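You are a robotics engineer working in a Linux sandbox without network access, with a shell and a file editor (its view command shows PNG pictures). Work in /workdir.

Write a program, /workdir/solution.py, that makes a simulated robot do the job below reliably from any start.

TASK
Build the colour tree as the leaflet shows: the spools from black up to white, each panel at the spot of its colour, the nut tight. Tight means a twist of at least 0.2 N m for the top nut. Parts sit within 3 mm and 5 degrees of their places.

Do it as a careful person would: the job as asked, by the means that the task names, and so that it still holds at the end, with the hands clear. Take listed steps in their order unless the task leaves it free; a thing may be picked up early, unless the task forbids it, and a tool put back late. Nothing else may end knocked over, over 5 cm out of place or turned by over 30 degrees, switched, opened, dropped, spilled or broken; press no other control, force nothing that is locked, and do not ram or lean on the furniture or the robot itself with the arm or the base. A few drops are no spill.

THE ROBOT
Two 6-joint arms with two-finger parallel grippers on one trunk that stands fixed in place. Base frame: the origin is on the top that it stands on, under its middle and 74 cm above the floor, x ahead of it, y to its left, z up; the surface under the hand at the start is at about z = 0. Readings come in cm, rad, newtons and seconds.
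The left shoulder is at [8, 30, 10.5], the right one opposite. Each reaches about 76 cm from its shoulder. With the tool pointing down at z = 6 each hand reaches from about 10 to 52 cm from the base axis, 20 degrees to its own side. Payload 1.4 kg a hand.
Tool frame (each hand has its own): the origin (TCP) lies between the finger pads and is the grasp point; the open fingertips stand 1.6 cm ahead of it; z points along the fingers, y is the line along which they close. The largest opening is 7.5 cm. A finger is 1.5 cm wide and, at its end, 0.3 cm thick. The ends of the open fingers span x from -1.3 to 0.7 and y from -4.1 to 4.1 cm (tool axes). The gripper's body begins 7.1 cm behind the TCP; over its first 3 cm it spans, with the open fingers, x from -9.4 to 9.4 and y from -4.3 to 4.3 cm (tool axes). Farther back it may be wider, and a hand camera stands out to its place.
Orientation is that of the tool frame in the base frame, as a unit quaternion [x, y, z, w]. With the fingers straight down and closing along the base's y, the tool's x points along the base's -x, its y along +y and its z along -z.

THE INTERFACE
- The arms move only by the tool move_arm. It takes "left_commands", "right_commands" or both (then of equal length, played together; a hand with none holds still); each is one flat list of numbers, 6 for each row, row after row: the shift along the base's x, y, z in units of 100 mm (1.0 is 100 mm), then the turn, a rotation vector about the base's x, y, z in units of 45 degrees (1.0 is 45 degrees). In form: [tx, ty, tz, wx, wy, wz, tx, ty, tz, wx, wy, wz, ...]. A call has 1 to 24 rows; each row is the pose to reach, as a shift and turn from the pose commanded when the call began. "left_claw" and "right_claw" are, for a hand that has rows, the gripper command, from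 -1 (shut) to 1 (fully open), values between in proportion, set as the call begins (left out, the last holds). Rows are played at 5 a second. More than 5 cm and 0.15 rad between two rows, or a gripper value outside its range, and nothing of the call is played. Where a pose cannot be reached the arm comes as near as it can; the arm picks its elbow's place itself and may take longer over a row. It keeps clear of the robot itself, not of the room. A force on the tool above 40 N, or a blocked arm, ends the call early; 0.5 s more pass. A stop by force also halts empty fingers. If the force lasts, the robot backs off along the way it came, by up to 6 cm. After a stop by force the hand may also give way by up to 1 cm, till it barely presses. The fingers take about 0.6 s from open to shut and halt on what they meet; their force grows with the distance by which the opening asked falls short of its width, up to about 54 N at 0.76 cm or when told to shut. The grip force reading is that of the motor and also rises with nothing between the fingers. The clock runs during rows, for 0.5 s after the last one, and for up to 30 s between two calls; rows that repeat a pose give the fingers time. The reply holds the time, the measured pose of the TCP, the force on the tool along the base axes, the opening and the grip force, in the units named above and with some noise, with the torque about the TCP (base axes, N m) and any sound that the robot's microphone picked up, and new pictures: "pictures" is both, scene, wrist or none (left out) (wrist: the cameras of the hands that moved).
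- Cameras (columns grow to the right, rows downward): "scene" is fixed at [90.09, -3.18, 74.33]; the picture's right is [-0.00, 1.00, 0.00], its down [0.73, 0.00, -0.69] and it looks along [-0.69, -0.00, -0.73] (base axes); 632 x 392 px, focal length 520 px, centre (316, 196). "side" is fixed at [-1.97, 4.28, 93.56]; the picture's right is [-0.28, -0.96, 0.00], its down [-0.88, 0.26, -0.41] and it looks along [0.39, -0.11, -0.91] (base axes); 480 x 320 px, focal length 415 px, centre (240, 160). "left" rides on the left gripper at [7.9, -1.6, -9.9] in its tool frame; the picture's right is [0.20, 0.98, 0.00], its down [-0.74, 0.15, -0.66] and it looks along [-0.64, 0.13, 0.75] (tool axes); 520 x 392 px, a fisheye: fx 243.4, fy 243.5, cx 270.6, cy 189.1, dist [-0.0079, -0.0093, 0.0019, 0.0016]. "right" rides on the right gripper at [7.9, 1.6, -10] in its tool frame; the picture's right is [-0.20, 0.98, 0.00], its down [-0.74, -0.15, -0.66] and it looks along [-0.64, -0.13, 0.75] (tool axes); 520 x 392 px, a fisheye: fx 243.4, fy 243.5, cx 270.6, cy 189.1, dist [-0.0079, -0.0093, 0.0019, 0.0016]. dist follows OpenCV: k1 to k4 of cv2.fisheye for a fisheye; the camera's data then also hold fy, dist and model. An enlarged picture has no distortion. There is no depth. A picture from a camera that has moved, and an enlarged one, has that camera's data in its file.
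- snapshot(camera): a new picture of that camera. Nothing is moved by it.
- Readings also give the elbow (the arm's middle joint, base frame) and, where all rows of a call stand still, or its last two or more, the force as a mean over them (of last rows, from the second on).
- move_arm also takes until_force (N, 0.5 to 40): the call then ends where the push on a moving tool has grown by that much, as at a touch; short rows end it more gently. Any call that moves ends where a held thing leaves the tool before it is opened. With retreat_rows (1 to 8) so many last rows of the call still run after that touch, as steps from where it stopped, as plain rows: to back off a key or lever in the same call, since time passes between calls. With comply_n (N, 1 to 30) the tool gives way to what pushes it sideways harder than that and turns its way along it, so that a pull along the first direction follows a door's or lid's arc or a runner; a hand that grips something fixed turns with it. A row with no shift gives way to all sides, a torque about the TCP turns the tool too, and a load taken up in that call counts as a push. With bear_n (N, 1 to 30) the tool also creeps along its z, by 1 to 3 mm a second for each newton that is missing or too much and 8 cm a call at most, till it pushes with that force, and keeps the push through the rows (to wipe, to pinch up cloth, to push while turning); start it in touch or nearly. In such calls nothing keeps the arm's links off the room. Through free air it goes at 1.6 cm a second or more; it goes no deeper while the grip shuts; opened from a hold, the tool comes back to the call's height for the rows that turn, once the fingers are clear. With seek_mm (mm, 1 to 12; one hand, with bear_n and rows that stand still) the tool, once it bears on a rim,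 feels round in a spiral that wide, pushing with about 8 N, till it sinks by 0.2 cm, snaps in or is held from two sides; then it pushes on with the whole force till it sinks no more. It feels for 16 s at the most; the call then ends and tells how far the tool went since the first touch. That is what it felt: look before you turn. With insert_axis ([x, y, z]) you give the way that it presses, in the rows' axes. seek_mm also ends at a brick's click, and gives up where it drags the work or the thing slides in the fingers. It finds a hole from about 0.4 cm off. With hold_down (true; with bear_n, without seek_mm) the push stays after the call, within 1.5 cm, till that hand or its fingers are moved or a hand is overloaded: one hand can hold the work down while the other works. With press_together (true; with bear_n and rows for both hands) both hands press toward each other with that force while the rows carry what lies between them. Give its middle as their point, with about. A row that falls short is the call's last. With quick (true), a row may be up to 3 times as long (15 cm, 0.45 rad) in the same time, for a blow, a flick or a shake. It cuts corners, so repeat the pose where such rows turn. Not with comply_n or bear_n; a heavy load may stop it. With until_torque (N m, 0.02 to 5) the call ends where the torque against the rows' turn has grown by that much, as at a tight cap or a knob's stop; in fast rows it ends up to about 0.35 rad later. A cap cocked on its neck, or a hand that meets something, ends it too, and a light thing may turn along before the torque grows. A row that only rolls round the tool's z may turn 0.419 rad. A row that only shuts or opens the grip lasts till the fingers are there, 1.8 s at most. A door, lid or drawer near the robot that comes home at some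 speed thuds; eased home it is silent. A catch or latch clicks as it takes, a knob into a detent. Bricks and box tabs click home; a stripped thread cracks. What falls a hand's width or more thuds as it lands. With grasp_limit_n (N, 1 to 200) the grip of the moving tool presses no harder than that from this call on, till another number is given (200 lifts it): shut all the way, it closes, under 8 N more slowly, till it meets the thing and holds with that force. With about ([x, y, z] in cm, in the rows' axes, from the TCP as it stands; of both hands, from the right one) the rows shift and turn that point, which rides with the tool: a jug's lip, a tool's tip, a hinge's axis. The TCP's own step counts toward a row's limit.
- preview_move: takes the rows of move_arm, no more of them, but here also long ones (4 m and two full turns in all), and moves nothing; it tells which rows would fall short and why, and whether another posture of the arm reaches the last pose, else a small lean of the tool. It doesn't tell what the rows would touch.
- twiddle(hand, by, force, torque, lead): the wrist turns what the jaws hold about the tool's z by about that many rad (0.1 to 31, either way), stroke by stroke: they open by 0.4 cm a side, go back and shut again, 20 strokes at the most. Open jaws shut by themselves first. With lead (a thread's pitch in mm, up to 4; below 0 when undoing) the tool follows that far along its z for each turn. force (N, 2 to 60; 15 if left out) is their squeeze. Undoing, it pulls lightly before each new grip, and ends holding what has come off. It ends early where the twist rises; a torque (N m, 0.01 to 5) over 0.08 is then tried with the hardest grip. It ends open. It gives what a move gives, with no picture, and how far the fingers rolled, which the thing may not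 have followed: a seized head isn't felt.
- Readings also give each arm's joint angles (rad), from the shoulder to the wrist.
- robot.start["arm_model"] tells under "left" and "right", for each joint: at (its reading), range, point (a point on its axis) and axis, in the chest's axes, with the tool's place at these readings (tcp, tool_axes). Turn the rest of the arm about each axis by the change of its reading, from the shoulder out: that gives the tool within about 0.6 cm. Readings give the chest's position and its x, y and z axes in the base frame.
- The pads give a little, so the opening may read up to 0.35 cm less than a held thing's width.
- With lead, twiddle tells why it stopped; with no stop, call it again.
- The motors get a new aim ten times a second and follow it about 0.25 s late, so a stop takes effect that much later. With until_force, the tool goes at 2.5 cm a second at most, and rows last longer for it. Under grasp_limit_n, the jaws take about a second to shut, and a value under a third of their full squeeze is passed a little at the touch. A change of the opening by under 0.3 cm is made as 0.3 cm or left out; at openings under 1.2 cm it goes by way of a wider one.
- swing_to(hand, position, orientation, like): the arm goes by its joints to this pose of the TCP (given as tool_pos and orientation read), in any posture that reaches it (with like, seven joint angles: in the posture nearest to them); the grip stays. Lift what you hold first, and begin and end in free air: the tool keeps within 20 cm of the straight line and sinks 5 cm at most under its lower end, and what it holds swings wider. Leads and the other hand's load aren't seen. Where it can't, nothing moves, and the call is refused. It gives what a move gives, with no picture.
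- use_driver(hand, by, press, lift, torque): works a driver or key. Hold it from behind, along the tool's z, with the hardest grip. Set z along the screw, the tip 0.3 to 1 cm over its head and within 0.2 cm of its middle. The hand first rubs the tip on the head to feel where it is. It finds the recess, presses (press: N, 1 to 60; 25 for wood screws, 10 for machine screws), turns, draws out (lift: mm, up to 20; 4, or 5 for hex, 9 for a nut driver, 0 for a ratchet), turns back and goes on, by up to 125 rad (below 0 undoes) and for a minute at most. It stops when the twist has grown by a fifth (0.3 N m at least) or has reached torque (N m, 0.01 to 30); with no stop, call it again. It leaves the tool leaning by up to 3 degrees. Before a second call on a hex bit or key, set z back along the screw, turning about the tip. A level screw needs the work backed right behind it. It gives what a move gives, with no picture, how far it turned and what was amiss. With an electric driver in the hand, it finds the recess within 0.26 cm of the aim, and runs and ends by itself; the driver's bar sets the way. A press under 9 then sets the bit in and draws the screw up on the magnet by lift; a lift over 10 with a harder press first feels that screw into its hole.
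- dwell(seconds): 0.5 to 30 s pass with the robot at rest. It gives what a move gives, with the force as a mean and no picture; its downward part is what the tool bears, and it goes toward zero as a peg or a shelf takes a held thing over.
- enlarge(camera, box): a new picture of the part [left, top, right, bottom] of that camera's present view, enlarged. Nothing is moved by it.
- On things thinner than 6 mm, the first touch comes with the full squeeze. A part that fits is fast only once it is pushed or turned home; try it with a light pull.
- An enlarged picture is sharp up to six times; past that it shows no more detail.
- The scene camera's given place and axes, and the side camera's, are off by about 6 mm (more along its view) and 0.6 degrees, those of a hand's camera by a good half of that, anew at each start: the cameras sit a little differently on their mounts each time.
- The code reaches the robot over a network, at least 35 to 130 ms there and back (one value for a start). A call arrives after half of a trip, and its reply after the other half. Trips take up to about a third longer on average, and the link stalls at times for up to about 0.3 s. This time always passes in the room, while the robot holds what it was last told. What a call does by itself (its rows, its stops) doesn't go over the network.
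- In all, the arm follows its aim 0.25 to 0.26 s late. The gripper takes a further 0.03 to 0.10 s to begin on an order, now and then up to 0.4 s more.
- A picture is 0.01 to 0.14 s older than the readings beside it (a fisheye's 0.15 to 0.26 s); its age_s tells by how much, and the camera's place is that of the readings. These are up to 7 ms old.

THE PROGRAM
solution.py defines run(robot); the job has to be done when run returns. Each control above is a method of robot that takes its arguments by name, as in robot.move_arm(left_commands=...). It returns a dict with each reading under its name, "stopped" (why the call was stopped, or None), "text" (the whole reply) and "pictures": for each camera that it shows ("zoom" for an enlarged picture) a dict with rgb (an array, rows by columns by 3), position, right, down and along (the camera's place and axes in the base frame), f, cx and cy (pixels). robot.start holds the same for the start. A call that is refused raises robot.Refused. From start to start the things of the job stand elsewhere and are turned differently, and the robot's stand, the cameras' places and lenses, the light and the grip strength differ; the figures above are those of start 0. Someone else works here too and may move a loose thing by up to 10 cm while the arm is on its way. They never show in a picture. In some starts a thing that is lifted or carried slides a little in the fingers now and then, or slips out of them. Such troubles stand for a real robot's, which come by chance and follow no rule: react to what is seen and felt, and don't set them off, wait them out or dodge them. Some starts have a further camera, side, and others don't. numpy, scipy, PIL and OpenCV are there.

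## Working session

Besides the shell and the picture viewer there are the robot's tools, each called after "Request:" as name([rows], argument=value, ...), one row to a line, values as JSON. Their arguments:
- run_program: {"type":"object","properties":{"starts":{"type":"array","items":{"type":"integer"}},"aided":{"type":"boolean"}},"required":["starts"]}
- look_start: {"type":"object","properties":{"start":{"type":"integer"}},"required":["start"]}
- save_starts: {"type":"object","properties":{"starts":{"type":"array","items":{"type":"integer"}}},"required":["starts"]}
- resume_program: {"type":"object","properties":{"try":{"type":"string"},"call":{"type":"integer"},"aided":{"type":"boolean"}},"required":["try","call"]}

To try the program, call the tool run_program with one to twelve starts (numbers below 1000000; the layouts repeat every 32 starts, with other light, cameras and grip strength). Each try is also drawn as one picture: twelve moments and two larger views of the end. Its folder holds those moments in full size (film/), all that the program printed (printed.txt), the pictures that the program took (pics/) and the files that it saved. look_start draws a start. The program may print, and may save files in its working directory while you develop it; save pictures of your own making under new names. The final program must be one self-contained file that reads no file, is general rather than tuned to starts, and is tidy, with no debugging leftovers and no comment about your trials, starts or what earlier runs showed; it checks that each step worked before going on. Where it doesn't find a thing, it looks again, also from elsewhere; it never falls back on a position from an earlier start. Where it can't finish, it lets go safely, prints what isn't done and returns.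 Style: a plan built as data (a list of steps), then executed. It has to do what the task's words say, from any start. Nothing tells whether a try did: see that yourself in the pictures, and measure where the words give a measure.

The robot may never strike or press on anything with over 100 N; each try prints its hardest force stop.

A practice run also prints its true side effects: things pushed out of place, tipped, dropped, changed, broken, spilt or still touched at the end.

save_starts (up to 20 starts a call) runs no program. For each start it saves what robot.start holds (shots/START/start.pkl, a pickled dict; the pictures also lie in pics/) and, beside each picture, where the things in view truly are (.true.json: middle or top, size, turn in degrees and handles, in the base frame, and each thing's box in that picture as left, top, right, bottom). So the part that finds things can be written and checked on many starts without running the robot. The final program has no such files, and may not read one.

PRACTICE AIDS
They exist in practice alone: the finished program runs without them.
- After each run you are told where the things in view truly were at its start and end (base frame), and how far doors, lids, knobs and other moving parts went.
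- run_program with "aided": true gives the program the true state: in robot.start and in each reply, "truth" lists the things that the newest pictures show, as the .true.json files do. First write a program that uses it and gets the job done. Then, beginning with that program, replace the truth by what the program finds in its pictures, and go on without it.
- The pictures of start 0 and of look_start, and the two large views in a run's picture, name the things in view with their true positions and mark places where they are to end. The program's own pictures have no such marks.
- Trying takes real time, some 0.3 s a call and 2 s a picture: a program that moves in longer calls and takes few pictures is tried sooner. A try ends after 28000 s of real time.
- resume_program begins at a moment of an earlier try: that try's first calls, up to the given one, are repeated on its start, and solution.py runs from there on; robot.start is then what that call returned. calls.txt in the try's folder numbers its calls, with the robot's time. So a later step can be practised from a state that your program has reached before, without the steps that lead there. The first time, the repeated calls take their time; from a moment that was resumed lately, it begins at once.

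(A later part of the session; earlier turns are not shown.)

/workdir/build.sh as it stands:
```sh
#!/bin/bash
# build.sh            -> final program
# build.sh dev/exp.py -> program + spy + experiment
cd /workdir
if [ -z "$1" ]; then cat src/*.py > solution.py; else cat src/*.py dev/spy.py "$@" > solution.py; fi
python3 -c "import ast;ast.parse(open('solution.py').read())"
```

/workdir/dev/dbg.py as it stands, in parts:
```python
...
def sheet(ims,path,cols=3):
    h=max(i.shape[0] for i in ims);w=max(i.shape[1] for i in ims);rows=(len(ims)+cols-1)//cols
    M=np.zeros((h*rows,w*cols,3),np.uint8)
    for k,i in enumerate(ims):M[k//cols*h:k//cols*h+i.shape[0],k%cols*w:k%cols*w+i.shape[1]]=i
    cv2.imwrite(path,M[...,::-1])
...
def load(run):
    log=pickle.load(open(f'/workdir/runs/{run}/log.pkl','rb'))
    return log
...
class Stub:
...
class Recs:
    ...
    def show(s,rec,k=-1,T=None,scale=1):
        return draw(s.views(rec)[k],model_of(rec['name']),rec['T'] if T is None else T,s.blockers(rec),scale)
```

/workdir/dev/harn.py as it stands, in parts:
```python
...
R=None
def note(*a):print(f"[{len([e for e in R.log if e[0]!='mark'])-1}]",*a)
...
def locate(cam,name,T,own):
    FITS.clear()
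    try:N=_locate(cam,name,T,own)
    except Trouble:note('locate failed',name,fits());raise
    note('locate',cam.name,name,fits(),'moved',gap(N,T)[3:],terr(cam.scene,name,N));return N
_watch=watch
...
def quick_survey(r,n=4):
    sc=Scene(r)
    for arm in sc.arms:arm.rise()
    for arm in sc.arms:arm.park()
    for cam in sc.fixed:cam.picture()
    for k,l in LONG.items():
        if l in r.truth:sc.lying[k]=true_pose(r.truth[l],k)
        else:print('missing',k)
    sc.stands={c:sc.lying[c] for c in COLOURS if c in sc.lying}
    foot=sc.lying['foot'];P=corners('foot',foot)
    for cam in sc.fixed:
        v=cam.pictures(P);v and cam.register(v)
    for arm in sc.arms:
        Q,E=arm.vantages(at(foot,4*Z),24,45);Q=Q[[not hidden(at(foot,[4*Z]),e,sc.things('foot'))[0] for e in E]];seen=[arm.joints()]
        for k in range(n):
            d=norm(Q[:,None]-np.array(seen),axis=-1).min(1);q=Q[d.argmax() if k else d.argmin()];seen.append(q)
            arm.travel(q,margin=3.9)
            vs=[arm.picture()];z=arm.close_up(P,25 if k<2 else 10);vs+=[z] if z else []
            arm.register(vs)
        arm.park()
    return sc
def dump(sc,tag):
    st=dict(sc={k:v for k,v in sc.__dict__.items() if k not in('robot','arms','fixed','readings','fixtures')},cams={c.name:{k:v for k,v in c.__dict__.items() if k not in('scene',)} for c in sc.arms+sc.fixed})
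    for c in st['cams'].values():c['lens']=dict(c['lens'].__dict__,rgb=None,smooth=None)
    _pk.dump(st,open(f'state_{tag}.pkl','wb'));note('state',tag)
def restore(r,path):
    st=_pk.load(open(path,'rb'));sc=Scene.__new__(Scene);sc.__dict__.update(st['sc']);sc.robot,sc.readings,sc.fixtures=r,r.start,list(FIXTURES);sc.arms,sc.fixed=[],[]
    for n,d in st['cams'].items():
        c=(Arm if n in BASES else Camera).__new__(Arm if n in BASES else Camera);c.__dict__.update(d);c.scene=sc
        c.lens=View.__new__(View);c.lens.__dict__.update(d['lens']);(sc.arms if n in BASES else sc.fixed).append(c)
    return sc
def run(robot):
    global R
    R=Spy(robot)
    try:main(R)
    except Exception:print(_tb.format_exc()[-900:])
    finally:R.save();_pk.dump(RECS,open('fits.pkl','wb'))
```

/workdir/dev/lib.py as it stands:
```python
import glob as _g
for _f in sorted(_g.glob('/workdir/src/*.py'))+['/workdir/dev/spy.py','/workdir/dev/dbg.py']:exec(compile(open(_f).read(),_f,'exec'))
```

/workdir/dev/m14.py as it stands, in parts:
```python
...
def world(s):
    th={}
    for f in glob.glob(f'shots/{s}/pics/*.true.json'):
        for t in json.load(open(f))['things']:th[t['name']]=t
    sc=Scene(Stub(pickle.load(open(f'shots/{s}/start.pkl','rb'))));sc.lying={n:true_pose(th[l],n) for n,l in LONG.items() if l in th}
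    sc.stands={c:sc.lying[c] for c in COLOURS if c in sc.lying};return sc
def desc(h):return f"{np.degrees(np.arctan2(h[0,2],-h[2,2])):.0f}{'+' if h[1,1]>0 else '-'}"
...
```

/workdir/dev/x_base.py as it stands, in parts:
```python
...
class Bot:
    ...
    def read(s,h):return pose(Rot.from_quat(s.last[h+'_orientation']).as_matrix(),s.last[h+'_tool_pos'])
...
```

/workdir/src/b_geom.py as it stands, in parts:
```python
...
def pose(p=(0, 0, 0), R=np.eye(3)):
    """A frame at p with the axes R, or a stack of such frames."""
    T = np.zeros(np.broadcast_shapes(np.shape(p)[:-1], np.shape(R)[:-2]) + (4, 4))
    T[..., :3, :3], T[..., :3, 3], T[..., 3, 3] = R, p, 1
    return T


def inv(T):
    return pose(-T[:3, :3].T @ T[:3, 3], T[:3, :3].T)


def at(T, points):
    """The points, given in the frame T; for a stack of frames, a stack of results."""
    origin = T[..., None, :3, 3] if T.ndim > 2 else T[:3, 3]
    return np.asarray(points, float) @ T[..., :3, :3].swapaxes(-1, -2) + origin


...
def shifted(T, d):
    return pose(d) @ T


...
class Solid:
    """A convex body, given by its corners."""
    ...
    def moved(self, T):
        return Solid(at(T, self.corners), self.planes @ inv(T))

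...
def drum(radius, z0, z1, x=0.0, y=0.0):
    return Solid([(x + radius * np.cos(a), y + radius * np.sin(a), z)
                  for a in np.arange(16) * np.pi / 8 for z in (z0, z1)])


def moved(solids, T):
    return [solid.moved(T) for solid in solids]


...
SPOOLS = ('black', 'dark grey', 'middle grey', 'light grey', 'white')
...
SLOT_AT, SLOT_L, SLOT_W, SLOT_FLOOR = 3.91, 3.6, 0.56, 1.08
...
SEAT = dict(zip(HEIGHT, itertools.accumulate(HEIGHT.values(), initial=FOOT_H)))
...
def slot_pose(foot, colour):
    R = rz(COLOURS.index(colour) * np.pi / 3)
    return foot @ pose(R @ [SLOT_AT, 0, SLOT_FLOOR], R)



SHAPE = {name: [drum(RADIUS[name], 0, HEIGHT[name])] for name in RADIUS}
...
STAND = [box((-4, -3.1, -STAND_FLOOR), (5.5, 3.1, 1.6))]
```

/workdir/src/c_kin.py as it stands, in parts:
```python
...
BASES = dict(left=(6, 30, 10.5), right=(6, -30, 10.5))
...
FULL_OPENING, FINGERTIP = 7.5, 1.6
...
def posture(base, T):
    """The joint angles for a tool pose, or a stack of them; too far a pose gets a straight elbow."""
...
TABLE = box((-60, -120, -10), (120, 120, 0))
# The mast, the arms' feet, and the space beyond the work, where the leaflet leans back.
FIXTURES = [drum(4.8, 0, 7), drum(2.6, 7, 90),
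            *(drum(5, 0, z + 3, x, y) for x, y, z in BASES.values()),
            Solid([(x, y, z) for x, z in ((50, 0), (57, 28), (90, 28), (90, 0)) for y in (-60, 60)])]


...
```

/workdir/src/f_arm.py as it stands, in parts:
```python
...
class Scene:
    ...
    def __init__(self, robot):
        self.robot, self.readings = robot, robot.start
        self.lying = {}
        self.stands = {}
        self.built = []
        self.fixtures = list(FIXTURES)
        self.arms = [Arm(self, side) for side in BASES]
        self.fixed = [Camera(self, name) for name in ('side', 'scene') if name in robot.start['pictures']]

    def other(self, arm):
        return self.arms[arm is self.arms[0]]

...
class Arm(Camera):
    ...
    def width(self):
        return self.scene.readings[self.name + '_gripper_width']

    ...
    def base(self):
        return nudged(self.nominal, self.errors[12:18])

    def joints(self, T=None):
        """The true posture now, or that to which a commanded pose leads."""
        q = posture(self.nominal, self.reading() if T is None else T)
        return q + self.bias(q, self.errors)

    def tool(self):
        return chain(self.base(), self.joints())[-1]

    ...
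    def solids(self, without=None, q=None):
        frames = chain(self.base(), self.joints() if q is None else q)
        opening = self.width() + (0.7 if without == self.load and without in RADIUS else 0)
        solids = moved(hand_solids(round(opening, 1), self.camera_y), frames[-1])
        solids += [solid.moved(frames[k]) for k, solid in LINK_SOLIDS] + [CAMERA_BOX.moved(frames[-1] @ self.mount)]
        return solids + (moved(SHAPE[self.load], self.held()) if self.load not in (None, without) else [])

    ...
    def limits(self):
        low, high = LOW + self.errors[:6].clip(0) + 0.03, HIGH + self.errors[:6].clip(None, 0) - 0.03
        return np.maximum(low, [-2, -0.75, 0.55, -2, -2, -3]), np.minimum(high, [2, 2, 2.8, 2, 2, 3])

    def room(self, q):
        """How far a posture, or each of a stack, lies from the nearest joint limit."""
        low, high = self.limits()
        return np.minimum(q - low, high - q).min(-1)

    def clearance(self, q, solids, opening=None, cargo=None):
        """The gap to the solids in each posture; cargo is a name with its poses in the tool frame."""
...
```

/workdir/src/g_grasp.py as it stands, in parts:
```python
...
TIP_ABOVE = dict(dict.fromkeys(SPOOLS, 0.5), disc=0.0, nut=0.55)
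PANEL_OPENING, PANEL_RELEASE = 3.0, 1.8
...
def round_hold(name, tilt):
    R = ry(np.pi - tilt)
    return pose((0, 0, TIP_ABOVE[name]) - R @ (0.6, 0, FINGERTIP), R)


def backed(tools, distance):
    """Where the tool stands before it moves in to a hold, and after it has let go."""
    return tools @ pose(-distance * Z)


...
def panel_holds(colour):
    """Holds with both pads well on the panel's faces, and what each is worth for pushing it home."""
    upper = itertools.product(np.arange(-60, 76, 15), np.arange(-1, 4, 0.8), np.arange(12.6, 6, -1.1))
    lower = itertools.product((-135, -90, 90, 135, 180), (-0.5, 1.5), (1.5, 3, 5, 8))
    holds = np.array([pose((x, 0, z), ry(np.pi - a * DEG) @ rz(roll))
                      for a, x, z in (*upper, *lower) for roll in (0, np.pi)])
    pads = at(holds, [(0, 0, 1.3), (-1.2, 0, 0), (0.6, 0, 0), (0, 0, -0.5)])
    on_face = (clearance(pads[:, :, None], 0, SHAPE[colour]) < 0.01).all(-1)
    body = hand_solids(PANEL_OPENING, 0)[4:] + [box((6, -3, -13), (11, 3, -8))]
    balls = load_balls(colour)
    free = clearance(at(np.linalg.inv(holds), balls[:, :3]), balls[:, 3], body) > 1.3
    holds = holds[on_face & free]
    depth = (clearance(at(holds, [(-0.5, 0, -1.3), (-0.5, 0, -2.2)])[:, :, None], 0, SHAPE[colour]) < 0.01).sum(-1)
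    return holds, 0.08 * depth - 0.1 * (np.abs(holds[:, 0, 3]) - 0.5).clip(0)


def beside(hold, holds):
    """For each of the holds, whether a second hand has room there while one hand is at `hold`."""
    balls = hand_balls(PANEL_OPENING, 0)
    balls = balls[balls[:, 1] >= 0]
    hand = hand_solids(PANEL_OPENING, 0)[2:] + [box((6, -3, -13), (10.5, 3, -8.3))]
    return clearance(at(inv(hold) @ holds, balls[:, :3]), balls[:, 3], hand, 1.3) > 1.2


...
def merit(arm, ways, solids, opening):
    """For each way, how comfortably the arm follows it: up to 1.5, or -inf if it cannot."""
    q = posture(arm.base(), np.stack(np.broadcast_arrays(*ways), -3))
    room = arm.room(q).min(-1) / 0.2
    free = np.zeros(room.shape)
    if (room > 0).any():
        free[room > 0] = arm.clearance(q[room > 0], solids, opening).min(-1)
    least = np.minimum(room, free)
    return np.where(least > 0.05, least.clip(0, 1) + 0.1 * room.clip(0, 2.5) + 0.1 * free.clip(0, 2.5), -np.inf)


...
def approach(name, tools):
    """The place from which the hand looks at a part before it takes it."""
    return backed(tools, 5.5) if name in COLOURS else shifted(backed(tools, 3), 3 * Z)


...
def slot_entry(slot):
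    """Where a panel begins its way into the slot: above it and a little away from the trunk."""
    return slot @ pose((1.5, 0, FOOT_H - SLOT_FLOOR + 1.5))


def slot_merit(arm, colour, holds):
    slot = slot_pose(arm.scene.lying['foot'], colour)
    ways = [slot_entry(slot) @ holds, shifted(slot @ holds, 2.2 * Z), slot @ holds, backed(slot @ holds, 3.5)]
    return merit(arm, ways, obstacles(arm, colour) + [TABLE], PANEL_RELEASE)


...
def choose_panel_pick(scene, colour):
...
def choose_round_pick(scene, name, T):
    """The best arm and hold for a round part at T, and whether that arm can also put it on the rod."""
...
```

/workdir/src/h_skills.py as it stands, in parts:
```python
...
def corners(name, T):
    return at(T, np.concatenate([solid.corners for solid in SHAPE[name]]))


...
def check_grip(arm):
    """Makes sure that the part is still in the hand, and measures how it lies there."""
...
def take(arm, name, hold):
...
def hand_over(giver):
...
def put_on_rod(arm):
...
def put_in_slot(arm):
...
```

Request:
resume_program(try="011_start0", call=363)

```text
start 0: the program ran to its end; ended at 509 s after 113 calls; force stops 0; side effects: ct orange is still touched; picture: runs/014_start0/film.png
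truly, at the start (base frame, cm): colour tree foot middle [40.0, -3.3, 8.2], turned 161.0 degrees; black spool middle [8.1, -11.7, 1.2], turned -48.0 degrees; dark grey spool middle [21.2, 2.6, 1.2], turned 59.0 degrees; middle grey spool middle [30.2, -26.7, 1.2], turned -100.0 degrees; light grey spool middle [15.1, -3.5, 1.2], turned 4.0 degrees; white spool middle [16.7, 9.6, 1.2], turned -3.0 degrees; red colour panel middle [43.7, -25.5, 7.4], turned 11.0 degrees; orange colour panel middle [44.5, 19.7, 7.4], turned -33.0 degrees; yellow colour panel middle [44.9, -31.6, 7.4], turned 11.0 degrees; green colour panel middle [42.5, -19.5, 7.4], turned 11.0 degrees; blue colour panel middle [41.1, 14.5, 7.4], turned -33.0 degrees; purple colour panel middle [47.9, 25.1, 7.3], turned -33.0 degrees; top disc middle [25.2, 18.5, 0.4], turned -100.0 degrees; top nut middle [27.9, -36.2, 0.9], turned -19.0 degrees; slotted stand middle [43.3, 20.2, 1.1], turned -33.0 degrees; slotted stand middle [42.5, -26.0, 1.1], turned 11.0 degrees
truly, at the end (base frame, cm): colour tree foot middle [40.0, -3.3, 8.2], turned 161.0 degrees; black spool middle [40.0, -3.3, 3.8], turned 17.0 degrees; dark grey spool middle [40.1, -3.3, 6.2], turned 41.0 degrees; middle grey spool middle [40.0, -3.3, 8.6], turned -115.0 degrees; light grey spool middle [40.0, -3.3, 11.0], turned 89.0 degrees; white spool middle [40.0, -3.3, 13.4], turned -55.0 degrees; red colour panel middle [43.7, -25.5, 7.4], turned 11.0 degrees; orange colour panel middle [31.4, 5.9, 25.3], turned -87.0 degrees; yellow colour panel middle [41.1, -9.0, 7.8], turned -79.0 degrees; green colour panel middle [42.5, -19.5, 7.4], turned 11.0 degrees; blue colour panel middle [41.1, 14.5, 7.4], turned -33.0 degrees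; purple colour panel middle [47.9, 25.1, 7.3], turned -33.0 degrees; top disc middle [25.2, 18.5, 0.4], turned -100.0 degrees; top nut middle [27.9, -36.2, 0.9], turned -19.0 degrees; slotted stand middle [43.3, 20.2, 1.1], turned -33.0 degrees; leaflet middle [64.9, -8.3, 13.3], turned -89.0 degrees
[18]   w 0.68/92 4 [1.49 0.53 3.31] [ 1.8 -0.1  0.7] Fz 0
[34]   w 0.64/90 4 [ 0.2  -0.14  2.06] [-0.1 -0.2 -0. ] Fz 1
[49]   w 0.64/88 4 [-0.02  0.03  1.97] [ 0.  -0.1  0. ] Fz 1
[64]   w 0.58/64 4 [-0.04 -0.02  1.01] [-0.  -0.1  0. ] Fz 0
[79]   w 0.58/52 4 [-0.05 -0.02 -0.  ] [-0.  0. -0.] Fz 5
[81] state yellow
[81] orange left
[87] locate left orange 0.83/171 moved [ 0.19 -0.28 -0.08] 
[99] locate left orange 0.81/148 moved [ 0.04 -0.06  0.2 ] 
[101] locate left orange 0.84/147 moved [-0.01  0.01  0.01] 
[105] locate left orange 0.76/145 moved [-0.06 -0.16 -0.01] 
[109] locate right orange 0.77/200 moved [-0.07  0.4   0.08] 
Traceback (most recent call last):
  File "solution.py", line 1507, in run
    try:main(R)
        ~~~~^^^
  File "solution.py", line 1517, in main
    arm=hand_over(arm);note('handed',arm.width());check_grip(arm)
  File "solution.py", line 1326, in hand_over
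    close_on(taker, name, T)
    ~~~~~~~~^^^^^^^^^^^^^^^^
  File "solution.py", line 1299, in close_on
    raise Trouble('the fingers did not get hold of it')
<run_path>.Trouble: the fingers did not get hold of it
```

```bash
cd /workdir; export OMP_NUM_THREADS=1; python3 - <<'E'
exec(open('dev/lib.py').read())
r=Recs('014_start0')
for e in r.log[-5:]:print(e[0],{k:v for k,v in e[1].items() if 'commands' not in k},{k:v for k,v in e[2].items() if 'gripper' in k or k=='time' or 'force' in k})
x=r.r[-1]
import glob
ims=[r.show(x,0),r.show(x,1),cv2.imread(sorted(glob.glob('runs/014_start0/film/*'))[-1])[...,::-1]]
sheet(ims,'/tmp/a.png',3)
E
```

```text
enlarge {'camera': 'right', 'box': [230, 10, 304, 201]} {}
move_arm {} {'time': 500.3, 'left_contact_force': [-0.1, -0.2, -0.7], 'left_gripper_width': 0.42, 'left_gripper_force': 53.4, 'right_contact_force': [-0.1, -0.8, 0.3], 'right_gripper_width': 3.02, 'right_gripper_force': 0.1}
move_arm {} {'time': 501.9, 'left_contact_force': [-1.3, -0.3, -0.9], 'left_gripper_width': 0.42, 'left_gripper_force': 53.6, 'right_contact_force': [-0.6, -0.9, 0.9], 'right_gripper_width': 3.02, 'right_gripper_force': 0.0}
move_arm {} {'time': 502.9, 'left_contact_force': [-0.7, 0.0, -0.5], 'left_gripper_width': 0.42, 'left_gripper_force': 53.5, 'right_contact_force': [-0.1, 0.0, 0.4], 'right_gripper_width': 3.02, 'right_gripper_force': 0.1}
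move_arm {'right_claw': -1.0, 'grasp_limit_n': 200} {'time': 508.7, 'left_contact_force': [0.7, 1.2, -1.0], 'left_mean force': [0.07, 0.13, -1.1], 'left_gripper_width': 0.4, 'left_gripper_force': 54.1, 'right_contact_force': [-1.0, 0.2, 1.2], 'right_mean force': [0.27, 0.66, 1.75], 'right_gripper_width': 1.0, 'right_gripper_force': 53.8}
```

View /tmp/a.png

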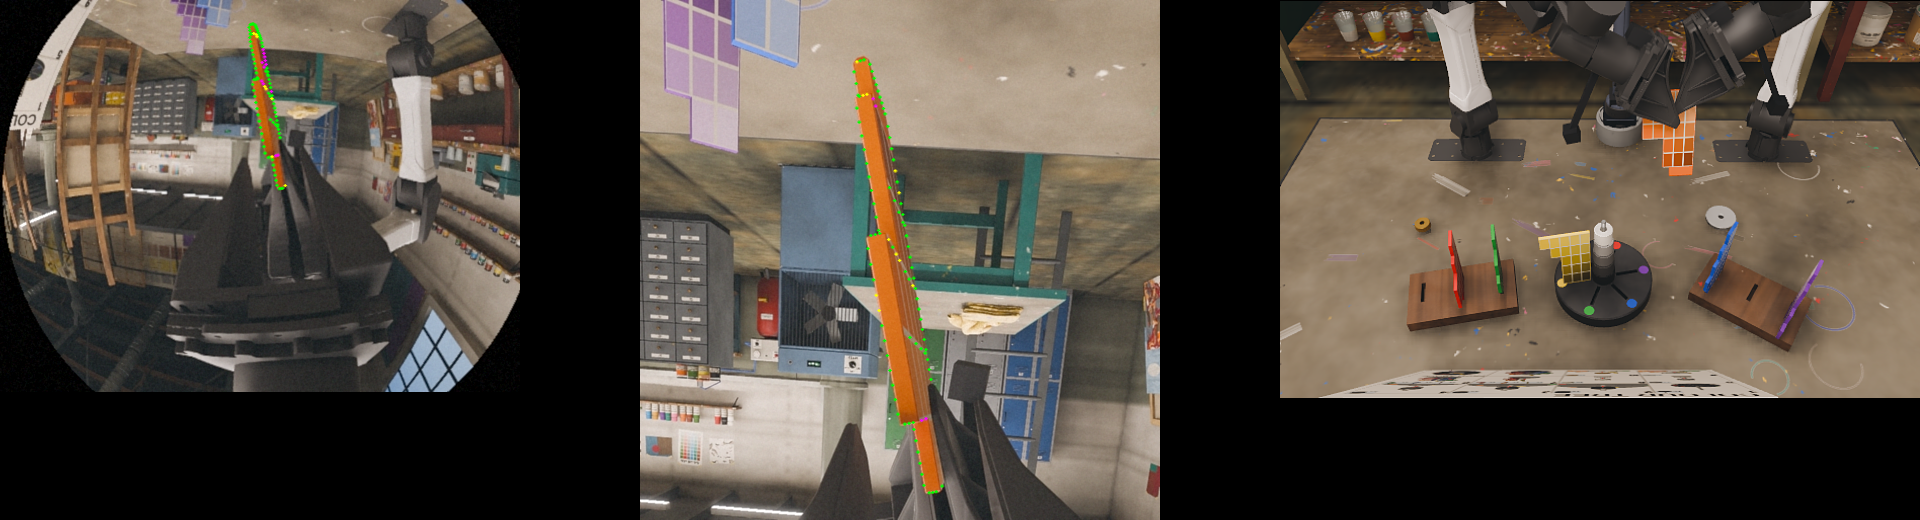

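```bash
cd /workdir; export OMP_NUM_THREADS=1 OPENBLAS_NUM_THREADS=1; python3 - <<'E'
p='src/g_grasp.py';s=open(p).read()
s=s.replace('''    return clearance(at(inv(hold) @ holds, balls[:, :3]), balls[:, 3], hand, 1.3) > 1.2
''','''    points = at(inv(hold) @ holds, balls[:, :3])
    points[..., 1] = np.abs(points[..., 1])
    return clearance(points, balls[:, 3], hand, 1.3) > 1.1
''')
open(p,'w').write(s)
E
(python3 dev/m14.py 0 1 2 3 4 5 6 7 > /tmp/p1.txt &  python3 dev/m14.py 8 9 10 11 12 13 14 15 > /tmp/p2.txt; wait); cat /tmp/p1.txt /tmp/p2.txt
```

```text
{'red': 351, 'orange': 433, 'yellow': 418, 'green': 391, 'blue': 352, 'purple': 317}
0 l37:1.5/1.5 r37:1.5/1.5 r37:1.4/1.5 l37:1.5/1.5 r37:1.5/1.5 yel r30+:1.5>l-135+>r-30+/0.8 ora l45+:1.5>r-60-/1.4 red r30+:1.5>l-60-/1.5 pur l45+:1.5>r180+>l-60-/1.4 blu l30+:1.5>r180->l-90->r30+/1.1 gre r30+:1.5/0.9 r42:1.5/1.4 r37:1.4/1.4 13
1 l37:1.5/1.5 r42:1.5/1.5 l37:1.5/1.5 l37:1.5/1.5 l37:1.5/1.5 yel r45+:1.5/1.0 ora l30+:1.5/1.4 red r30+:1.5>l135->r-45-/1.4 pur l30+:1.5>r180+>l-60-/1.4 blu l30+:1.5>r-135->l-45-/1.3 gre r60+:1.5>l-45+/1.4 r42:1.5/1.3 l37:1.5/1.4 4
2 l37:1.5/1.5 l10:0.6R l37:1.5/1.5 l37:1.5/1.5 l31:1.4/1.5 yel l60+:1.4>r-60-/1.5 ora l45+:1.5>r180+>l-45-/1.3 red l45+:1.5>r180+>l15+/0.5 pur l30+:1.4/1.1 blu l15+:1.4/1.2 gre l30+:1.4/0.8 l37:1.4/1.4 l37:1.5/1.4 1
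3 l37:1.5/1.5 r37:1.5/1.5 l42:1.5/1.5 l37:1.5/1.5 r42:0.5/1.5 yel r30+:1.5/1.3 ora l30+:1.4/1.4 red r30+:1.5>l135->r-30-/1.3 pur l60-:0.4>r-45-/1.5 blu l60+:1.4>r-45+/1.0 gre r30+:1.5/1.0 disc FAIL no hand can reach it l37:1.5/1.4 2
4 l37:1.5/1.5 r42:1.5/1.5 l37:1.5/1.5 r42:1.5/1.5 r42:1.4/1.5 yel l75+:1.5>r-135+>l30+/1.3 ora l45+:1.4>r-60-/1.4 red l75+:1.5>r-60-/1.5 pur l30+:1.5>r180+>l-45-/1.4 blu l30+:1.5>r-135+>l0+/0.3 gre l45+:1.5/0.5 l37:1.4/1.4 l37:1.5/1.4 2
5 l31:1.3/1.5 l37:1.4/1.5 l37:1.5/1.5 l37:1.4/1.5 l37:1.5/1.5 yel r45+:1.5>l-60+/1.4 ora l60+:1.5>r180+>l-30-/1.3 red r75+:1.1>l-30+/1.3 pur l60+:1.5>r180+>l15+/1.2 blu l30+:1.4/1.2 gre r30+:1.5>l-135+>r-45-/1.4 l37:1.4/1.4 l37:1.5/1.4 2
6 l31:1.5/1.5 l37:1.5/1.5 r31:1.4/1.5 l37:1.5/1.5 l37:1.5/1.5 yel r30+:1.5>l-135+>r-30-/1.2 ora l45+:1.5/1.4 red r15+:1.3/0.1 pur l30+:1.5>r180+>l-45-/1.3 blu r60+:1.5>l-60+/1.4 gre r15+:1.4/1.2 l37:1.4/1.4 r31:1.5/1.4 2
7 l37:1.5/1.5 l37:1.4/1.5 l37:1.5/1.5 l37:1.5/1.5 l37:1.4/1.5 yel r60+:1.3>l-45-/1.4 ora l30+:1.5>r180+>l-30+/1.3 red r45+:1.5>l-60+>r180+>l30+/1.0 pur l30+:1.5/1.2 blu l30+:1.5/1.0 gre r45+:1.5>l-60+/1.4 l37:1.5/1.4 r42:1.5/1.2 2
{'red': 351, 'orange': 433, 'yellow': 418, 'green': 391, 'blue': 352, 'purple': 317}
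8 r25:0.4/1.4 r25:1.2/1.4 r37:1.4/1.5 r37:1.5/1.5 r25:1.2/1.4 yellow FAIL no hand can reach it ora l75+:0.6>r15+/1.2 red FAIL no hand can reach it pur l45+:1.5>r-60+>l180+>r45+/0.3 blu l60+:1.5>r-45+/1.4 gre r0+:0.4>l-135+>r-30-/1.3 r37:1.5/1.4 r37:1.5/1.4 15
9 l37:1.5/1.5 r37:1.5/1.5 l37:1.5/1.5 l37:1.5/1.5 r42:1.5/1.5 yel r30+:1.5>l-135+>r-45-/1.4 ora l30+:1.5>r180+>l-45-/1.3 red r45+:1.5/0.5 pur l30+:1.5/1.0 blu l15+:1.4/1.2 gre r30+:1.5>l-135+>r-45-/1.4 l42:1.5/1.4 l37:1.5/1.4 2
10 l42:1.5/1.5 l42:1.5/1.5 l42:1.4/1.5 l42:1.5/1.5 r37:1.5/1.5 yel r45+:1.4>l-60-/1.5 ora l30+:1.5>r180+>l-45-/0.9 red r30+:1.5/1.1 purple FAIL no hand can reach it blu l30+:1.5>r-135->l75->r-45-/1.4 gre r30+:1.5>l-60+/1.4 r42:1.5/1.4 r37:1.4/1.4 2
11 l37:1.5/1.5 l37:1.4/1.5 l37:1.5/1.5 l31:1.4/1.5 r42:0.2/1.5 yel r45+:1.5/1.3 ora l30+:1.5/1.4 red r30+:1.5>l135->r-60-/1.4 pur l45+:1.5>r-135+>l-30+/1.3 blu l30+:1.5>r-135->l-30-/1.3 gre r45+:1.5>l-60+/1.3 l37:1.4/1.4 l37:1.5/1.4 2
12 l37:1.5/1.5 l25:0.7/1.4 l37:1.5/1.5 l31:1.4/1.5 l31:1.4/1.5 yel r45+:1.5>l135+>r-135->l15+/1.3 ora l45+:1.4>r-60-/1.4 red r60+:1.5>l-45-/0.6 pur l30+:1.5>r180+>l-45-/1.3 blu l30+:1.5/1.0 gre l30+:0.6/1.0 l42:1.5/1.4 l37:1.5/1.4 2
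13 l37:1.5/1.5 l37:1.5/1.5 l37:1.5/1.5 l42:1.4/1.5 l37:1.4/1.5 yel r45+:1.5>l-60-/1.5 ora l45+:1.5>r180+>l-45-/1.3 red l60-:1.3>r180+>l15+/0.3 pur l30+:1.4/1.1 blu l30+:1.5/1.2 gre l60-:1.4>r-60-/1.5 l37:1.4/1.4 l37:1.5/1.4 2
14 l42:1.5/1.5 r37:1.5/1.5 l37:1.5/1.5 l37:1.5/1.5 r37:1.5/1.5 yel r45+:1.5/1.4 ora l30+:1.4/0.4 red r30+:1.4/0.4 pur l30+:1.5/1.1 blu l45+:1.4>r-60-/1.4 gre r30+:1.5>l-60-/1.4 l37:1.5/1.4 r37:1.5/1.4 1
15 l31:1.5/1.5 l18:1.0/1.2 l42:1.4/1.5 l31:1.5/1.5 l31:1.4/1.5 yel l60+:1.4>r-60-/1.5 ora l60-:1.4>r180+>l-30-/1.3 red l30+:1.3/0.2 pur l30+:0.9/1.1 blu l15+:1.3/1.3 gre l30+:1.5/0.8 l37:1.4/1.3 l37:1.5/1.4 1
```

```bash
cd /workdir; export OMP_NUM_THREADS=1 OPENBLAS_NUM_THREADS=1; python3 - <<'E'
exec(open('dev/m14.py').read().split("if __name__")[0])
for s in range(16):
  for f in glob.glob(f'shots/{s}/pics/*.true.json'):
    L=[t for t in json.load(open(f))['things'] if t['name']=='leaflet']
    if L:print(s,L[0]['centre'],L[0]['size'],L[0]['yaw'],L[0]['tilt'],'foot',world(s).lying['foot'][:2,3]);break
def why(sc,name,ways_of,op,extra=[TABLE]):
    holds=panel_holds(name)[0]
    named=[(n,moved(SHAPE[n],T)) for n,T in sc.lying.items() if n!=name]+[('stand',[s for T in sc.stands.values() for s in moved(STAND,T)]),('fix',FIXTURES[:-1]),('leaf',FIXTURES[-1:]),('table',extra)]
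    for arm in sc.arms:
        q=posture(arm.base(),np.stack(np.broadcast_arrays(*ways_of(holds)),-3));room=arm.room(q).min(-1)
        cl=np.array([arm.clearance(q,s,op).min(-1) for n,s in named])
        m=np.minimum(room/.2,cl.min(0))
        for k in np.argsort(-m)[:3]:
            lo,hi=arm.limits();j=np.minimum(q[k]-lo,hi-q[k]).min(0).argmin()
            print('  ',arm.name,desc(holds[k]),holds[k][:3,3],'room',room[k].round(2),'j',j,named[cl[:,k].argmin()][0],cl[:,k].min().round(2))
def upto(s,last):
    sc=world(s);foot=sc.lying['foot']
    for n in SPOOLS+('yellow','orange','red','purple','blue','green'):
        if n==last:return sc
        sc.lying[n]=shifted(foot,SEAT[n]*Z) if n in SPOOLS else slot_pose(foot,n)
for s,n in((10,'purple'),(6,'red'),(15,'red'),(4,'blue'),(14,'orange')):
    sc=upto(s,n);slot=slot_pose(sc.lying['foot'],n);print(s,n,'slot')
    why(sc,n,lambda h:[slot_entry(slot)@h,shifted(slot@h,2.2*Z),slot@h,backed(slot@h,3.5)],PANEL_RELEASE)
for s,n in((8,'yellow'),(8,'red'),(3,'purple')):
    sc=upto(s,n);T=sc.lying[n];print(s,n,'pick')
    why(sc,n,lambda h:[backed(T@h,5.5),T@h,shifted(T@h,3*Z)],3.0)
E
```

```text
2 [59.8, 12.2, 13.3] [42.0, 19.3, 26.5] -93.0 0 foot [37.4 19.3]
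5 [64.9, 21.7, 13.3] [42.0, 19.3, 26.5] -90.0 0 foot [34.  17.2]
12 [59.6, 15.2, 13.3] [42.0, 19.3, 26.5] -91.0 0 foot [38.7 21.2]
10 purple slot
   left 45+ [-1.   0.  11.5] room 0.66 j 2 yellow -0.53
   left 45+ [-1.   0.  12.6] room 0.61 j 2 yellow -0.53
   left 45+ [-0.2  0.  12.6] room 0.55 j 2 yellow -0.58
   right 15+ [0.6 0.  9.3] room 0.0 j 3 red 0.47
   right 15+ [-0.2  0.   9.3] room 0.0 j 3 red -0.02
   right 30+ [ 1.4  0.  10.4] room -0.02 j 3 yellow 0.26
6 red slot
   left -30- [2.2 0.  8.2] room 0.25 j 3 fix 1.02
   left -30- [2.2 0.  9.3] room 0.2 j 3 fix 1.02
   left -30- [1.4 0.  9.3] room 0.22 j 3 orange 0.93
   right 0+ [-0.2  0.   9.3] room 0.13 j 3 orange 0.85
   right 0+ [0.6 0.  9.3] room 0.12 j 3 orange 1.55
   right 0+ [1.4 0.  9.3] room 0.12 j 3 fix 1.71
15 red slot
   left 0+ [-0.2  0.   9.3] room 0.13 j 3 orange 0.85
   left 0+ [0.6 0.  9.3] room 0.13 j 3 blue 1.55
   left 0+ [1.4 0.  9.3] room 0.13 j 3 blue 1.01
   right 60+ [-1.   0.  11.5] room 0.18 j 2 orange -0.52
   right 60+ [-0.2  0.  11.5] room 0.06 j 2 orange -0.81
   right 60+ [ 0.6  0.  11.5] room -0.13 j 2 orange -0.91
4 blue slot
   left -15+ [2.2 0.  7.1] room 0.07 j 3 leaf 0.21
   left 0+ [-1.   0.   9.3] room 0.03 j 3 purple 0.3
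   left -15+ [2.2 0.  8.2] room 0.03 j 3 leaf 0.48
   right 45+ [-0.2  0.  12.6] room 0.49 j 2 purple 0.26
   right 45+ [-1.   0.  12.6] room 0.56 j 2 purple -0.12
   right 45+ [-0.2  0.  11.5] room 0.55 j 2 purple -0.31
14 orange slot
   left 30+ [ 3.8  0.  10.4] room 0.07 j 3 white 1.76
   left 30+ [ 3.   0.  10.4] room 0.06 j 3 foot 1.68
   left 30+ [ 2.2  0.  10.4] room 0.05 j 3 foot 1.12
   right 30+ [ 0.6  0.  12.6] room 0.26 j 2 white 1.29
   right 30+ [ 1.4  0.  11.5] room 0.26 j 2 yellow 1.27
   right 45+ [ 1.4  0.  12.6] room 0.79 j 2 foot 1.17
8 yellow pick
   left -60+ [ 1.4  0.  12.6] room -0.31 j 2 dark grey -0.99
   left -60+ [ 1.4  0.  11.5] room -0.31 j 2 dark grey -1.08
   left -45+ [ 3.   0.  11.5] room -0.31 j 2 foot -0.83
   right 0- [-0.2  0.   9.3] room -0.36 j 3 red -1.27
   right 0- [0.6 0.  9.3] room -0.36 j 3 red -1.2
   right 0+ [2.2 0.  9.3] room -0.36 j 3 leaf -0.58
8 red pick
   left -45- [-0.2  0.  12.6] room -0.31 j 2 blue 0.3
   left -45- [-0.2  0.   9.3] room -0.31 j 2 table -0.43
   left -45- [-0.2  0.  10.4] room -0.31 j 2 stand 0.05
   right 0+ [3.8 0.  7.1] room -0.21 j 3 leaf 0.68
   right -15+ [2.2 0.  7.1] room -0.24 j 3 leaf -1.53
   right 0+ [3.8 0.  8.2] room -0.32 j 3 leaf 0.95
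3 purple pick
   left 45+ [-1.   0.   8.2] room 0.56 j 3 leaf 3.5
   left 45+ [-0.2  0.   9.3] room 0.54 j 3 leaf 3.22
   left 45+ [0.6 0.  9.3] room 0.55 j 3 leaf 2.67
   right -45- [-0.2  0.  12.6] room -0.31 j 2 yellow -1.32
   right -45- [-0.2  0.  11.5] room -0.31 j 2 yellow -1.24
   right -45- [-0.2  0.  10.4] room -0.31 j 2 yellow -1.29
```

```bash
cd /workdir; export OMP_NUM_THREADS=1 OPENBLAS_NUM_THREADS=1; python3 - <<'E'
p='src/g_grasp.py';s=open(p).read()
s=s.replace("upper = itertools.product(np.arange(-60, 76, 15), np.arange(-1, 4, 0.8), np.arange(12.6, 6, -1.1))",
"""upper = itertools.product((-60, -45, -30, -15, 0, 8, 15, 22, 30, 37, 45, 60, 75),
                              np.arange(-1, 4, 0.8), (13, 12.3, 11.4, 10.4, 9.3, 8.2, 7.1))""")
s=s.replace("pads = at(holds, [(0, 0, 1.3), (-1.2, 0, 0), (0.6, 0, 0), (0, 0, -0.5)])","pads = at(holds, [(0, 0, 1.3), (-1.1, 0, 0.2), (0.5, 0, 0.2), (0, 0, -0.3)])")
s=s.replace("room = arm.room(q).min(-1) / 0.2","room = arm.room(q).min(-1) / 0.12")
s=s.replace("0.1 * room.clip(0, 2.5)","0.06 * room.clip(0, 4)")
s=s.replace("FOOT_H - SLOT_FLOOR + 1.5))","FOOT_H - SLOT_FLOOR + 1.3))").replace("shifted(slot @ holds, 2.2 * Z)","shifted(slot @ holds, 2.9 * Z)")
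s=s.replace('''    return pose((0, 0, TIP_ABOVE[name]) - R @ (0.6, 0, FINGERTIP), R)''','''    tip = R @ (0.6 if tilt > 0 else -0.8, 0, FINGERTIP)
    return pose((0.5 * R[0, 2] - R[0] @ (0, 0, FINGERTIP) if name == 'disc' else -0.3 * R[0, 2], 0, TIP_ABOVE[name] - tip[2]), R)''') if 0 else s
open(p,'w').write(s)
p='src/c_kin.py';s=open(p).read()
s=s.replace('''# The mast, the arms' feet, and the space beyond the work, where the leaflet leans back.
FIXTURES = [drum(4.8, 0, 7), drum(2.6, 7, 90),
            *(drum(5, 0, z + 3, x, y) for x, y, z in BASES.values()),
            Solid([(x, y, z) for x, z in ((50, 0), (57, 28), (90, 28), (90, 0)) for y in (-60, 60)])]
''','''# The mast and the arms' feet.
FIXTURES = [drum(4.8, 0, 7), drum(2.6, 7, 90), *(drum(5, 0, z + 3, x, y) for x, y, z in BASES.values())]


def leaflet_zone(left, right):
    """The space beyond the work in which the leaflet leans back."""
    return Solid([(x, y, z) for x, z in ((50, 0), (57, 28), (90, 28), (90, 0)) for y in (left, right)])
''')
open(p,'w').write(s)
p='src/e_find.py';s=open(p).read();s=s.replace("FIXTURES[:-1]","FIXTURES");open(p,'w').write(s)
p='src/f_arm.py';s=open(p).read();s=s.replace("self.fixtures = list(FIXTURES)","self.fixtures = FIXTURES + [leaflet_zone(60, -60)]");open(p,'w').write(s)
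p='dev/m14.py';s=open(p).read();s=s.replace("if c in sc.lying};return sc","if c in sc.lying};y=sc.lying['foot'][1,3];sc.fixtures=FIXTURES+[leaflet_zone(y+33,y-33)];return sc");open(p,'w').write(s)
p='dev/harn.py';s=open(p).read();s=s.replace("r,r.start,list(FIXTURES);","r,r.start,FIXTURES+[leaflet_zone(sc.lying['foot'][1,3]+33,sc.lying['foot'][1,3]-33)];").replace("P=corners('foot',foot)\n","P=corners('foot',foot);sc.fixtures=FIXTURES+[leaflet_zone(foot[1,3]+33,foot[1,3]-33)]\n");open(p,'w').write(s)
E
(python3 dev/m14.py 0 1 2 3 4 5 6 7 > /tmp/p1.txt &  python3 dev/m14.py 8 9 10 11 12 13 14 15 > /tmp/p2.txt; wait); cat /tmp/p1.txt /tmp/p2.txt | sed -E 's/[lr][0-9]+:1\.[2-5]\/1\.[2-5] //g'
```

```text
{'red': 493, 'orange': 655, 'yellow': 707, 'green': 541, 'blue': 496, 'purple': 459}
0 yel r37+:1.5>l-135+>r-15+/0.9 ora l37+:1.5>r-60-/1.4 red r37+:1.5>l-60-/1.5 pur l37+:1.5>r180->l-60-/1.4 blu l30+:1.5>r180+>l-90->r30+/1.3 gre r30+:1.5/1.1 29
1 yel r45+:1.5/1.2 ora l30+:1.5/1.4 red l60-:1.2>r-45-/1.4 pur l75+:1.3>r-60-/1.5 blu l30+:1.5>r180+>l-45-/1.3 gre r60+:1.5>l-45+/1.4 8
2 l10:0.9R yel l75+:1.4>r-60-/1.5 ora l37+:1.5>r180+>l-45-/1.3 red l45+:1.4>r180+>l8+/0.9 pur l30+:1.4/1.3 blu l22+:1.5/1.3 gre l22+:1.3/1.2 2
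3 r42:0.5/1.5 yel r30+:1.5/1.3 ora l37+:1.4/1.4 red r37+:1.5>l180+>r-30-/1.2 pur l75+:1.4>r-60-/1.4 blu l60+:1.4>r-45+/1.3 gre r30+:1.5/1.2 2
4 yel l75+:1.5>r-135+>l22+/1.3 ora l30+:1.4/0.8 red l75+:1.5>r-60-/1.5 pur l30+:1.5>r-135->l-45-/1.3 blu l8+:1.3/0.3 gre l37+:1.4/1.1 2
5 yel r37+:1.5>l-60+/1.5 ora l60+:1.5>r180+>l-30-/1.3 red r75+:1.3>l-30+/1.3 pur l60+:1.5>r-135->l15+/1.2 blu l15+:1.3/1.3 gre r30+:1.5>l180+>r-60-/1.4 3
6 yel r8+:0.7/0.7 ora l37+:1.5/1.3 red r8+:1.1/0.7 pur l30+:1.5>r-135->l-45-/1.3 blu r75+:1.5>l-60+/1.4 gre r15+:1.4/1.2 3
7 yel r60+:1.5>l-45-/1.4 ora l37+:1.5>r180+>l-30+/1.3 red r60+:1.5>l-60+>r180+>l15+/1.2 pur l30+:1.5/1.3 blu l22+:1.5/1.2 gre r45+:1.5>l-60+/1.4 3
{'red': 493, 'orange': 655, 'yellow': 707, 'green': 541, 'blue': 496, 'purple': 459}
8 r18:0.6/1.3 yellow FAIL no hand can reach it ora l75+:0.6>r15+/1.3 red FAIL no hand can reach it pur l60+:1.5>r-60+>l180->r8+/1.3 blu l45+:1.5>r-60+/1.3 gre r0+:0.5>l180+>r-30-/1.3 34
9 yel r37+:1.5>l-60+/1.3 ora l37+:1.5>r180+>l-45-/1.3 red r37+:1.5/1.0 pur l30+:1.5/1.1 blu l30+:1.5/1.3 gre r30+:1.5>l180+>r-60-/1.4 2
10 yel r37+:1.5>l-60-/1.5 ora l30+:1.5>r180+>l-45-/1.2 red r30+:1.5/1.3 pur l37+:1.5/0.9 blu l30+:1.5>r-135->l75->r-45-/1.4 gre r37+:1.4>l-60+/1.4 3
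11 r42:0.2/1.5 yel r45+:1.5/1.3 ora l37+:1.5/1.4 red r37+:1.5>l180+>r-60-/1.4 pur l75+:1.4>r-60-/1.5 blu l30+:1.5>r180+>l-30-/1.3 gre r37+:1.5/0.8 2
12 yel r37+:1.5>l-135+>r90+>l15+/1.3 ora l8+:1.2/0.9 red r60+:1.5>l-45-/0.9 pur l30+:1.5>r-135->l-45-/1.3 blu l15+:1.4/1.2 gre l30+:0.8/1.0 3
13 yel r45+:1.5>l-60-/1.5 ora l37+:1.5>r180+>l-45-/1.3 red l60-:1.3>r-135->l0+/0.8 pur l30+:1.3/1.3 blu l30+:1.4/1.3 gre l60-:1.4>r-60-/1.5 2
14 yel r37+:1.5/1.3 ora l30+:1.4/0.6 red r30+:1.4/0.7 pur l30+:1.5/1.2 blu l37+:1.5>r-60-/1.4 gre r37+:1.4>l-60-/1.4 2
15 yel l60+:1.4>r-60-/1.5 ora l60-:1.4>r180+>l-45-/1.2 red l30+:1.3/0.3 pur l22+:1.3/1.3 blu l15+:1.3/1.3 gre l22+:1.4/1.2 2
```

```bash
cd /workdir; cat > dev/e8.py <<'E'
def main(r):
    sc=restore(r,'/workdir/runs/014_start0/state_yellow.pkl')
    for n in ('orange','red','purple','blue','green'):
        arm,h=choose_panel_pick(sc,n);note(n,arm.name)
        take(arm,n,h);check_grip(arm)
        while slot_merit(arm,n,inv(arm.grip))<0:
            arm=hand_over(arm);note('handed',arm.width());check_grip(arm)
        dump(sc,n+'_held')
        put_in_slot(arm);dump(sc,n)
    n='disc';arm,h,direct=choose_round_pick(sc,n,sc.lying[n]);note(n,arm.name,direct)
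    take(arm,n,h);put_on_rod(arm);dump(sc,n)
E
sed -i "s/;note('locate',cam.name.*;return N/;return N/; s/^    note('locate',cam.name,name,fits(),'moved',gap(N,T)\[3:\],terr(cam.scene,name,N));return N/    note(' loc',cam.name[0],fits(),gap(N,T)[3:].round(1),terr(cam.scene,name,N));return N/" dev/harn.py; ./build.sh dev/harn.py dev/e8.py
```

```text
(no output)
```

Request:
resume_program(try="014_start0", call=444)

```text
start 0: the program ran to its end; ended at 552 s after 101 calls; force stops 0; side effects: none; picture: runs/015_start0/film.png
truly, at the start (base frame, cm): colour tree foot middle [40.0, -3.3, 8.2], turned 161.0 degrees; black spool middle [8.1, -11.7, 1.2], turned -48.0 degrees; dark grey spool middle [21.2, 2.6, 1.2], turned 59.0 degrees; middle grey spool middle [30.2, -26.7, 1.2], turned -100.0 degrees; light grey spool middle [15.1, -3.5, 1.2], turned 4.0 degrees; white spool middle [16.7, 9.6, 1.2], turned -3.0 degrees; red colour panel middle [43.7, -25.5, 7.4], turned 11.0 degrees; orange colour panel middle [44.5, 19.7, 7.4], turned -33.0 degrees; yellow colour panel middle [44.9, -31.6, 7.4], turned 11.0 degrees; green colour panel middle [42.5, -19.5, 7.4], turned 11.0 degrees; blue colour panel middle [41.1, 14.5, 7.4], turned -33.0 degrees; purple colour panel middle [47.9, 25.1, 7.3], turned -33.0 degrees; top disc middle [25.2, 18.5, 0.4], turned -100.0 degrees; top nut middle [27.9, -36.2, 0.9], turned -19.0 degrees; slotted stand middle [43.3, 20.2, 1.1], turned -33.0 degrees; slotted stand middle [42.5, -26.0, 1.1], turned 11.0 degrees
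truly, at the end (base frame, cm): colour tree foot middle [40.0, -3.3, 8.2], turned 161.0 degrees; black spool middle [40.0, -3.2, 3.8], turned 18.0 degrees; dark grey spool middle [40.1, -3.3, 6.2], turned 42.0 degrees; middle grey spool middle [40.0, -3.2, 8.6], turned -114.0 degrees; light grey spool middle [40.0, -3.2, 11.0], turned 90.0 degrees; white spool middle [40.0, -3.3, 13.4], turned -54.0 degrees; red colour panel middle [43.7, -25.5, 7.4], turned 11.0 degrees; orange colour panel middle [35.5, -7.1, 7.8], turned -139.0 degrees; yellow colour panel middle [41.1, -9.0, 7.8], turned -79.0 degrees; green colour panel middle [42.5, -19.5, 7.4], turned 11.0 degrees; blue colour panel middle [41.1, 14.5, 7.4], turned -33.0 degrees; purple colour panel middle [47.9, 25.1, 7.3], turned -33.0 degrees; top disc middle [25.2, 18.5, 0.4], turned -100.0 degrees; top nut middle [27.9, -36.2, 0.9], turned -19.0 degrees; slotted stand middle [42.5, -26.0, 1.1], turned 11.0 degrees; leaflet middle [64.9, -8.3, 13.3], turned -89.0 degrees
[0] orange left
[6]  loc l 0.72/224 [ 0.1 -0.2 -0.1] 
[15]  loc l 0.80/200 [ 0.1 -0.1  0.1] 
[17]  loc l 0.80/202 [-0.1  0.   0. ] 
[21]  loc l 0.74/206 [ 0.1  0.8 -0.3] 
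[24]  loc r 0.73/202 [-0.3  0.3 -0.1] 
[33] handed 0.42
[35]  loc r 0.77/104 [0.1 0.  0.1] 
[35] state orange_held
[48]   w 0.72/186 3 [ 1.88 -0.12  2.77] [ 0.6 -0.5  0.9] Fz 0
[61]   w 0.75/424 3 [0.28 0.16 2.11] [ 0.3 -0.8 -0. ] Fz 2
[73]   w 0.69/441 3 [-0.01 -0.    1.9 ] [ 0.4 -0.7  0.1] Fz 1
[85]   w 0.66/446 3 [-0.05  0.01  0.91] [ 0.3 -0.8  0.2] Fz 0
[97]   w 0.71/423 3 [-0.05 -0.    0.05] [ 0.4 -0.5  0.1] Fz 11
[99] state orange
[99] red right
Traceback (most recent call last):
  File "solution.py", line 1513, in run
    try:main(R)
        ~~~~^^^
  File "solution.py", line 1520, in main
    take(arm,n,h);check_grip(arm)
    ~~~~^^^^^^^^^
  File "solution.py", line 1313, in take
    arm.go(approach(name, scene.lying[name] @ hold))
    ~~~~~~^^^^^^^^^^^^^^^^^^^^^^^^^^^^^^^^^^^^^^^^^^
  File "solution.py", line 1042, in go
    self.travel(posture(self.base(), T), **options)
    ~~~~~~~~~~~^^^^^^^^^^^^^^^^^^^^^^^^^^^^^^^^^^^^
  File "solution.py", line 1028, in travel
    raise Trouble(f'the {self.name} arm has no free path')
<run_path>.Trouble: the right arm has no free path
```

```bash
cd /workdir; export OMP_NUM_THREADS=1 OPENBLAS_NUM_THREADS=1; cat >> dev/dbg.py <<'E'
def state(run,tag,call=None):
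    """scene as dumped, with the readings of the last move up to call"""
    g={};exec(open('/workdir/dev/harn.py').read().split('def restore')[1].split('def run(')[0].join(['def restore','']),globals())
    log=load(run);rd=[e[2] for e in log[:(call or len(log))+1] if isinstance(e[2],dict) and 'time' in e[2] and 'left_tool_pos' in e[2]][-1]
    return restore(Stub(rd),f'/workdir/runs/{run}/state_{tag}.pkl')
def nearest(arm,q,opening=None,cargo=None):
    sc=arm.scene
    named=[(n,moved(SHAPE[n],T)) for n,T in sc.lying.items()]+[('stand',[s for T in sc.stands.values() for s in moved(STAND,T)]),('fix',FIXTURES),('leaf',sc.fixtures[len(FIXTURES):]),('table',[TABLE]),('other',sc.other(arm).solids())]
    return sorted((round(float(arm.clearance(q[None],s,opening,cargo)[0]),2),n) for n,s in named)[:3]
E
python3 - <<'E'
exec(open('dev/lib.py').read())
sc=state('015_start0','orange');arm,h=choose_panel_pick(sc,'red')
q0=arm.joints();q1=posture(arm.base(),approach('red',sc.lying['red']@h))
print(q0,q1,arm.limits(),nearest(arm,q0),nearest(arm,q1))
for z in (1,2,4,6,8):print(nearest(arm,posture(arm.base(),shifted(arm.tool(),z*Z))),nearest(arm,posture(arm.base(),backed(arm.tool(),z))))
E
```

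```text
[ 0.6  -0.39  2.6  -0.1  -0.1  -0.05] [ 0.06 -0.22  1.96  0.78 -0.07 -0.1 ] (array([-2.  , -0.75,  0.55, -1.5 , -1.47, -2.03]), array([2.  , 2.  , 2.8 , 1.5 , 1.5 , 1.98])) [(1.13, 'orange'), (4.0, 'black'), (4.0, 'blue')] [(1.8, 'red'), (3.89, 'green'), (4.0, 'black')]
[(1.13, 'orange'), (4.0, 'black'), (4.0, 'blue')] [(1.12, 'orange'), (3.99, 'fix'), (4.0, 'black')]
[(1.13, 'orange'), (4.0, 'black'), (4.0, 'blue')] [(1.11, 'orange'), (3.66, 'fix'), (4.0, 'black')]
[(1.24, 'orange'), (3.98, 'fix'), (4.0, 'black')] [(1.8, 'orange'), (2.93, 'fix'), (4.0, 'black')]
[(1.55, 'orange'), (3.9, 'fix'), (4.0, 'black')] [(2.12, 'fix'), (3.03, 'orange'), (4.0, 'black')]
[(2.5, 'orange'), (3.87, 'fix'), (4.0, 'black')] [(1.27, 'fix'), (4.0, 'black'), (4.0, 'blue')]
```

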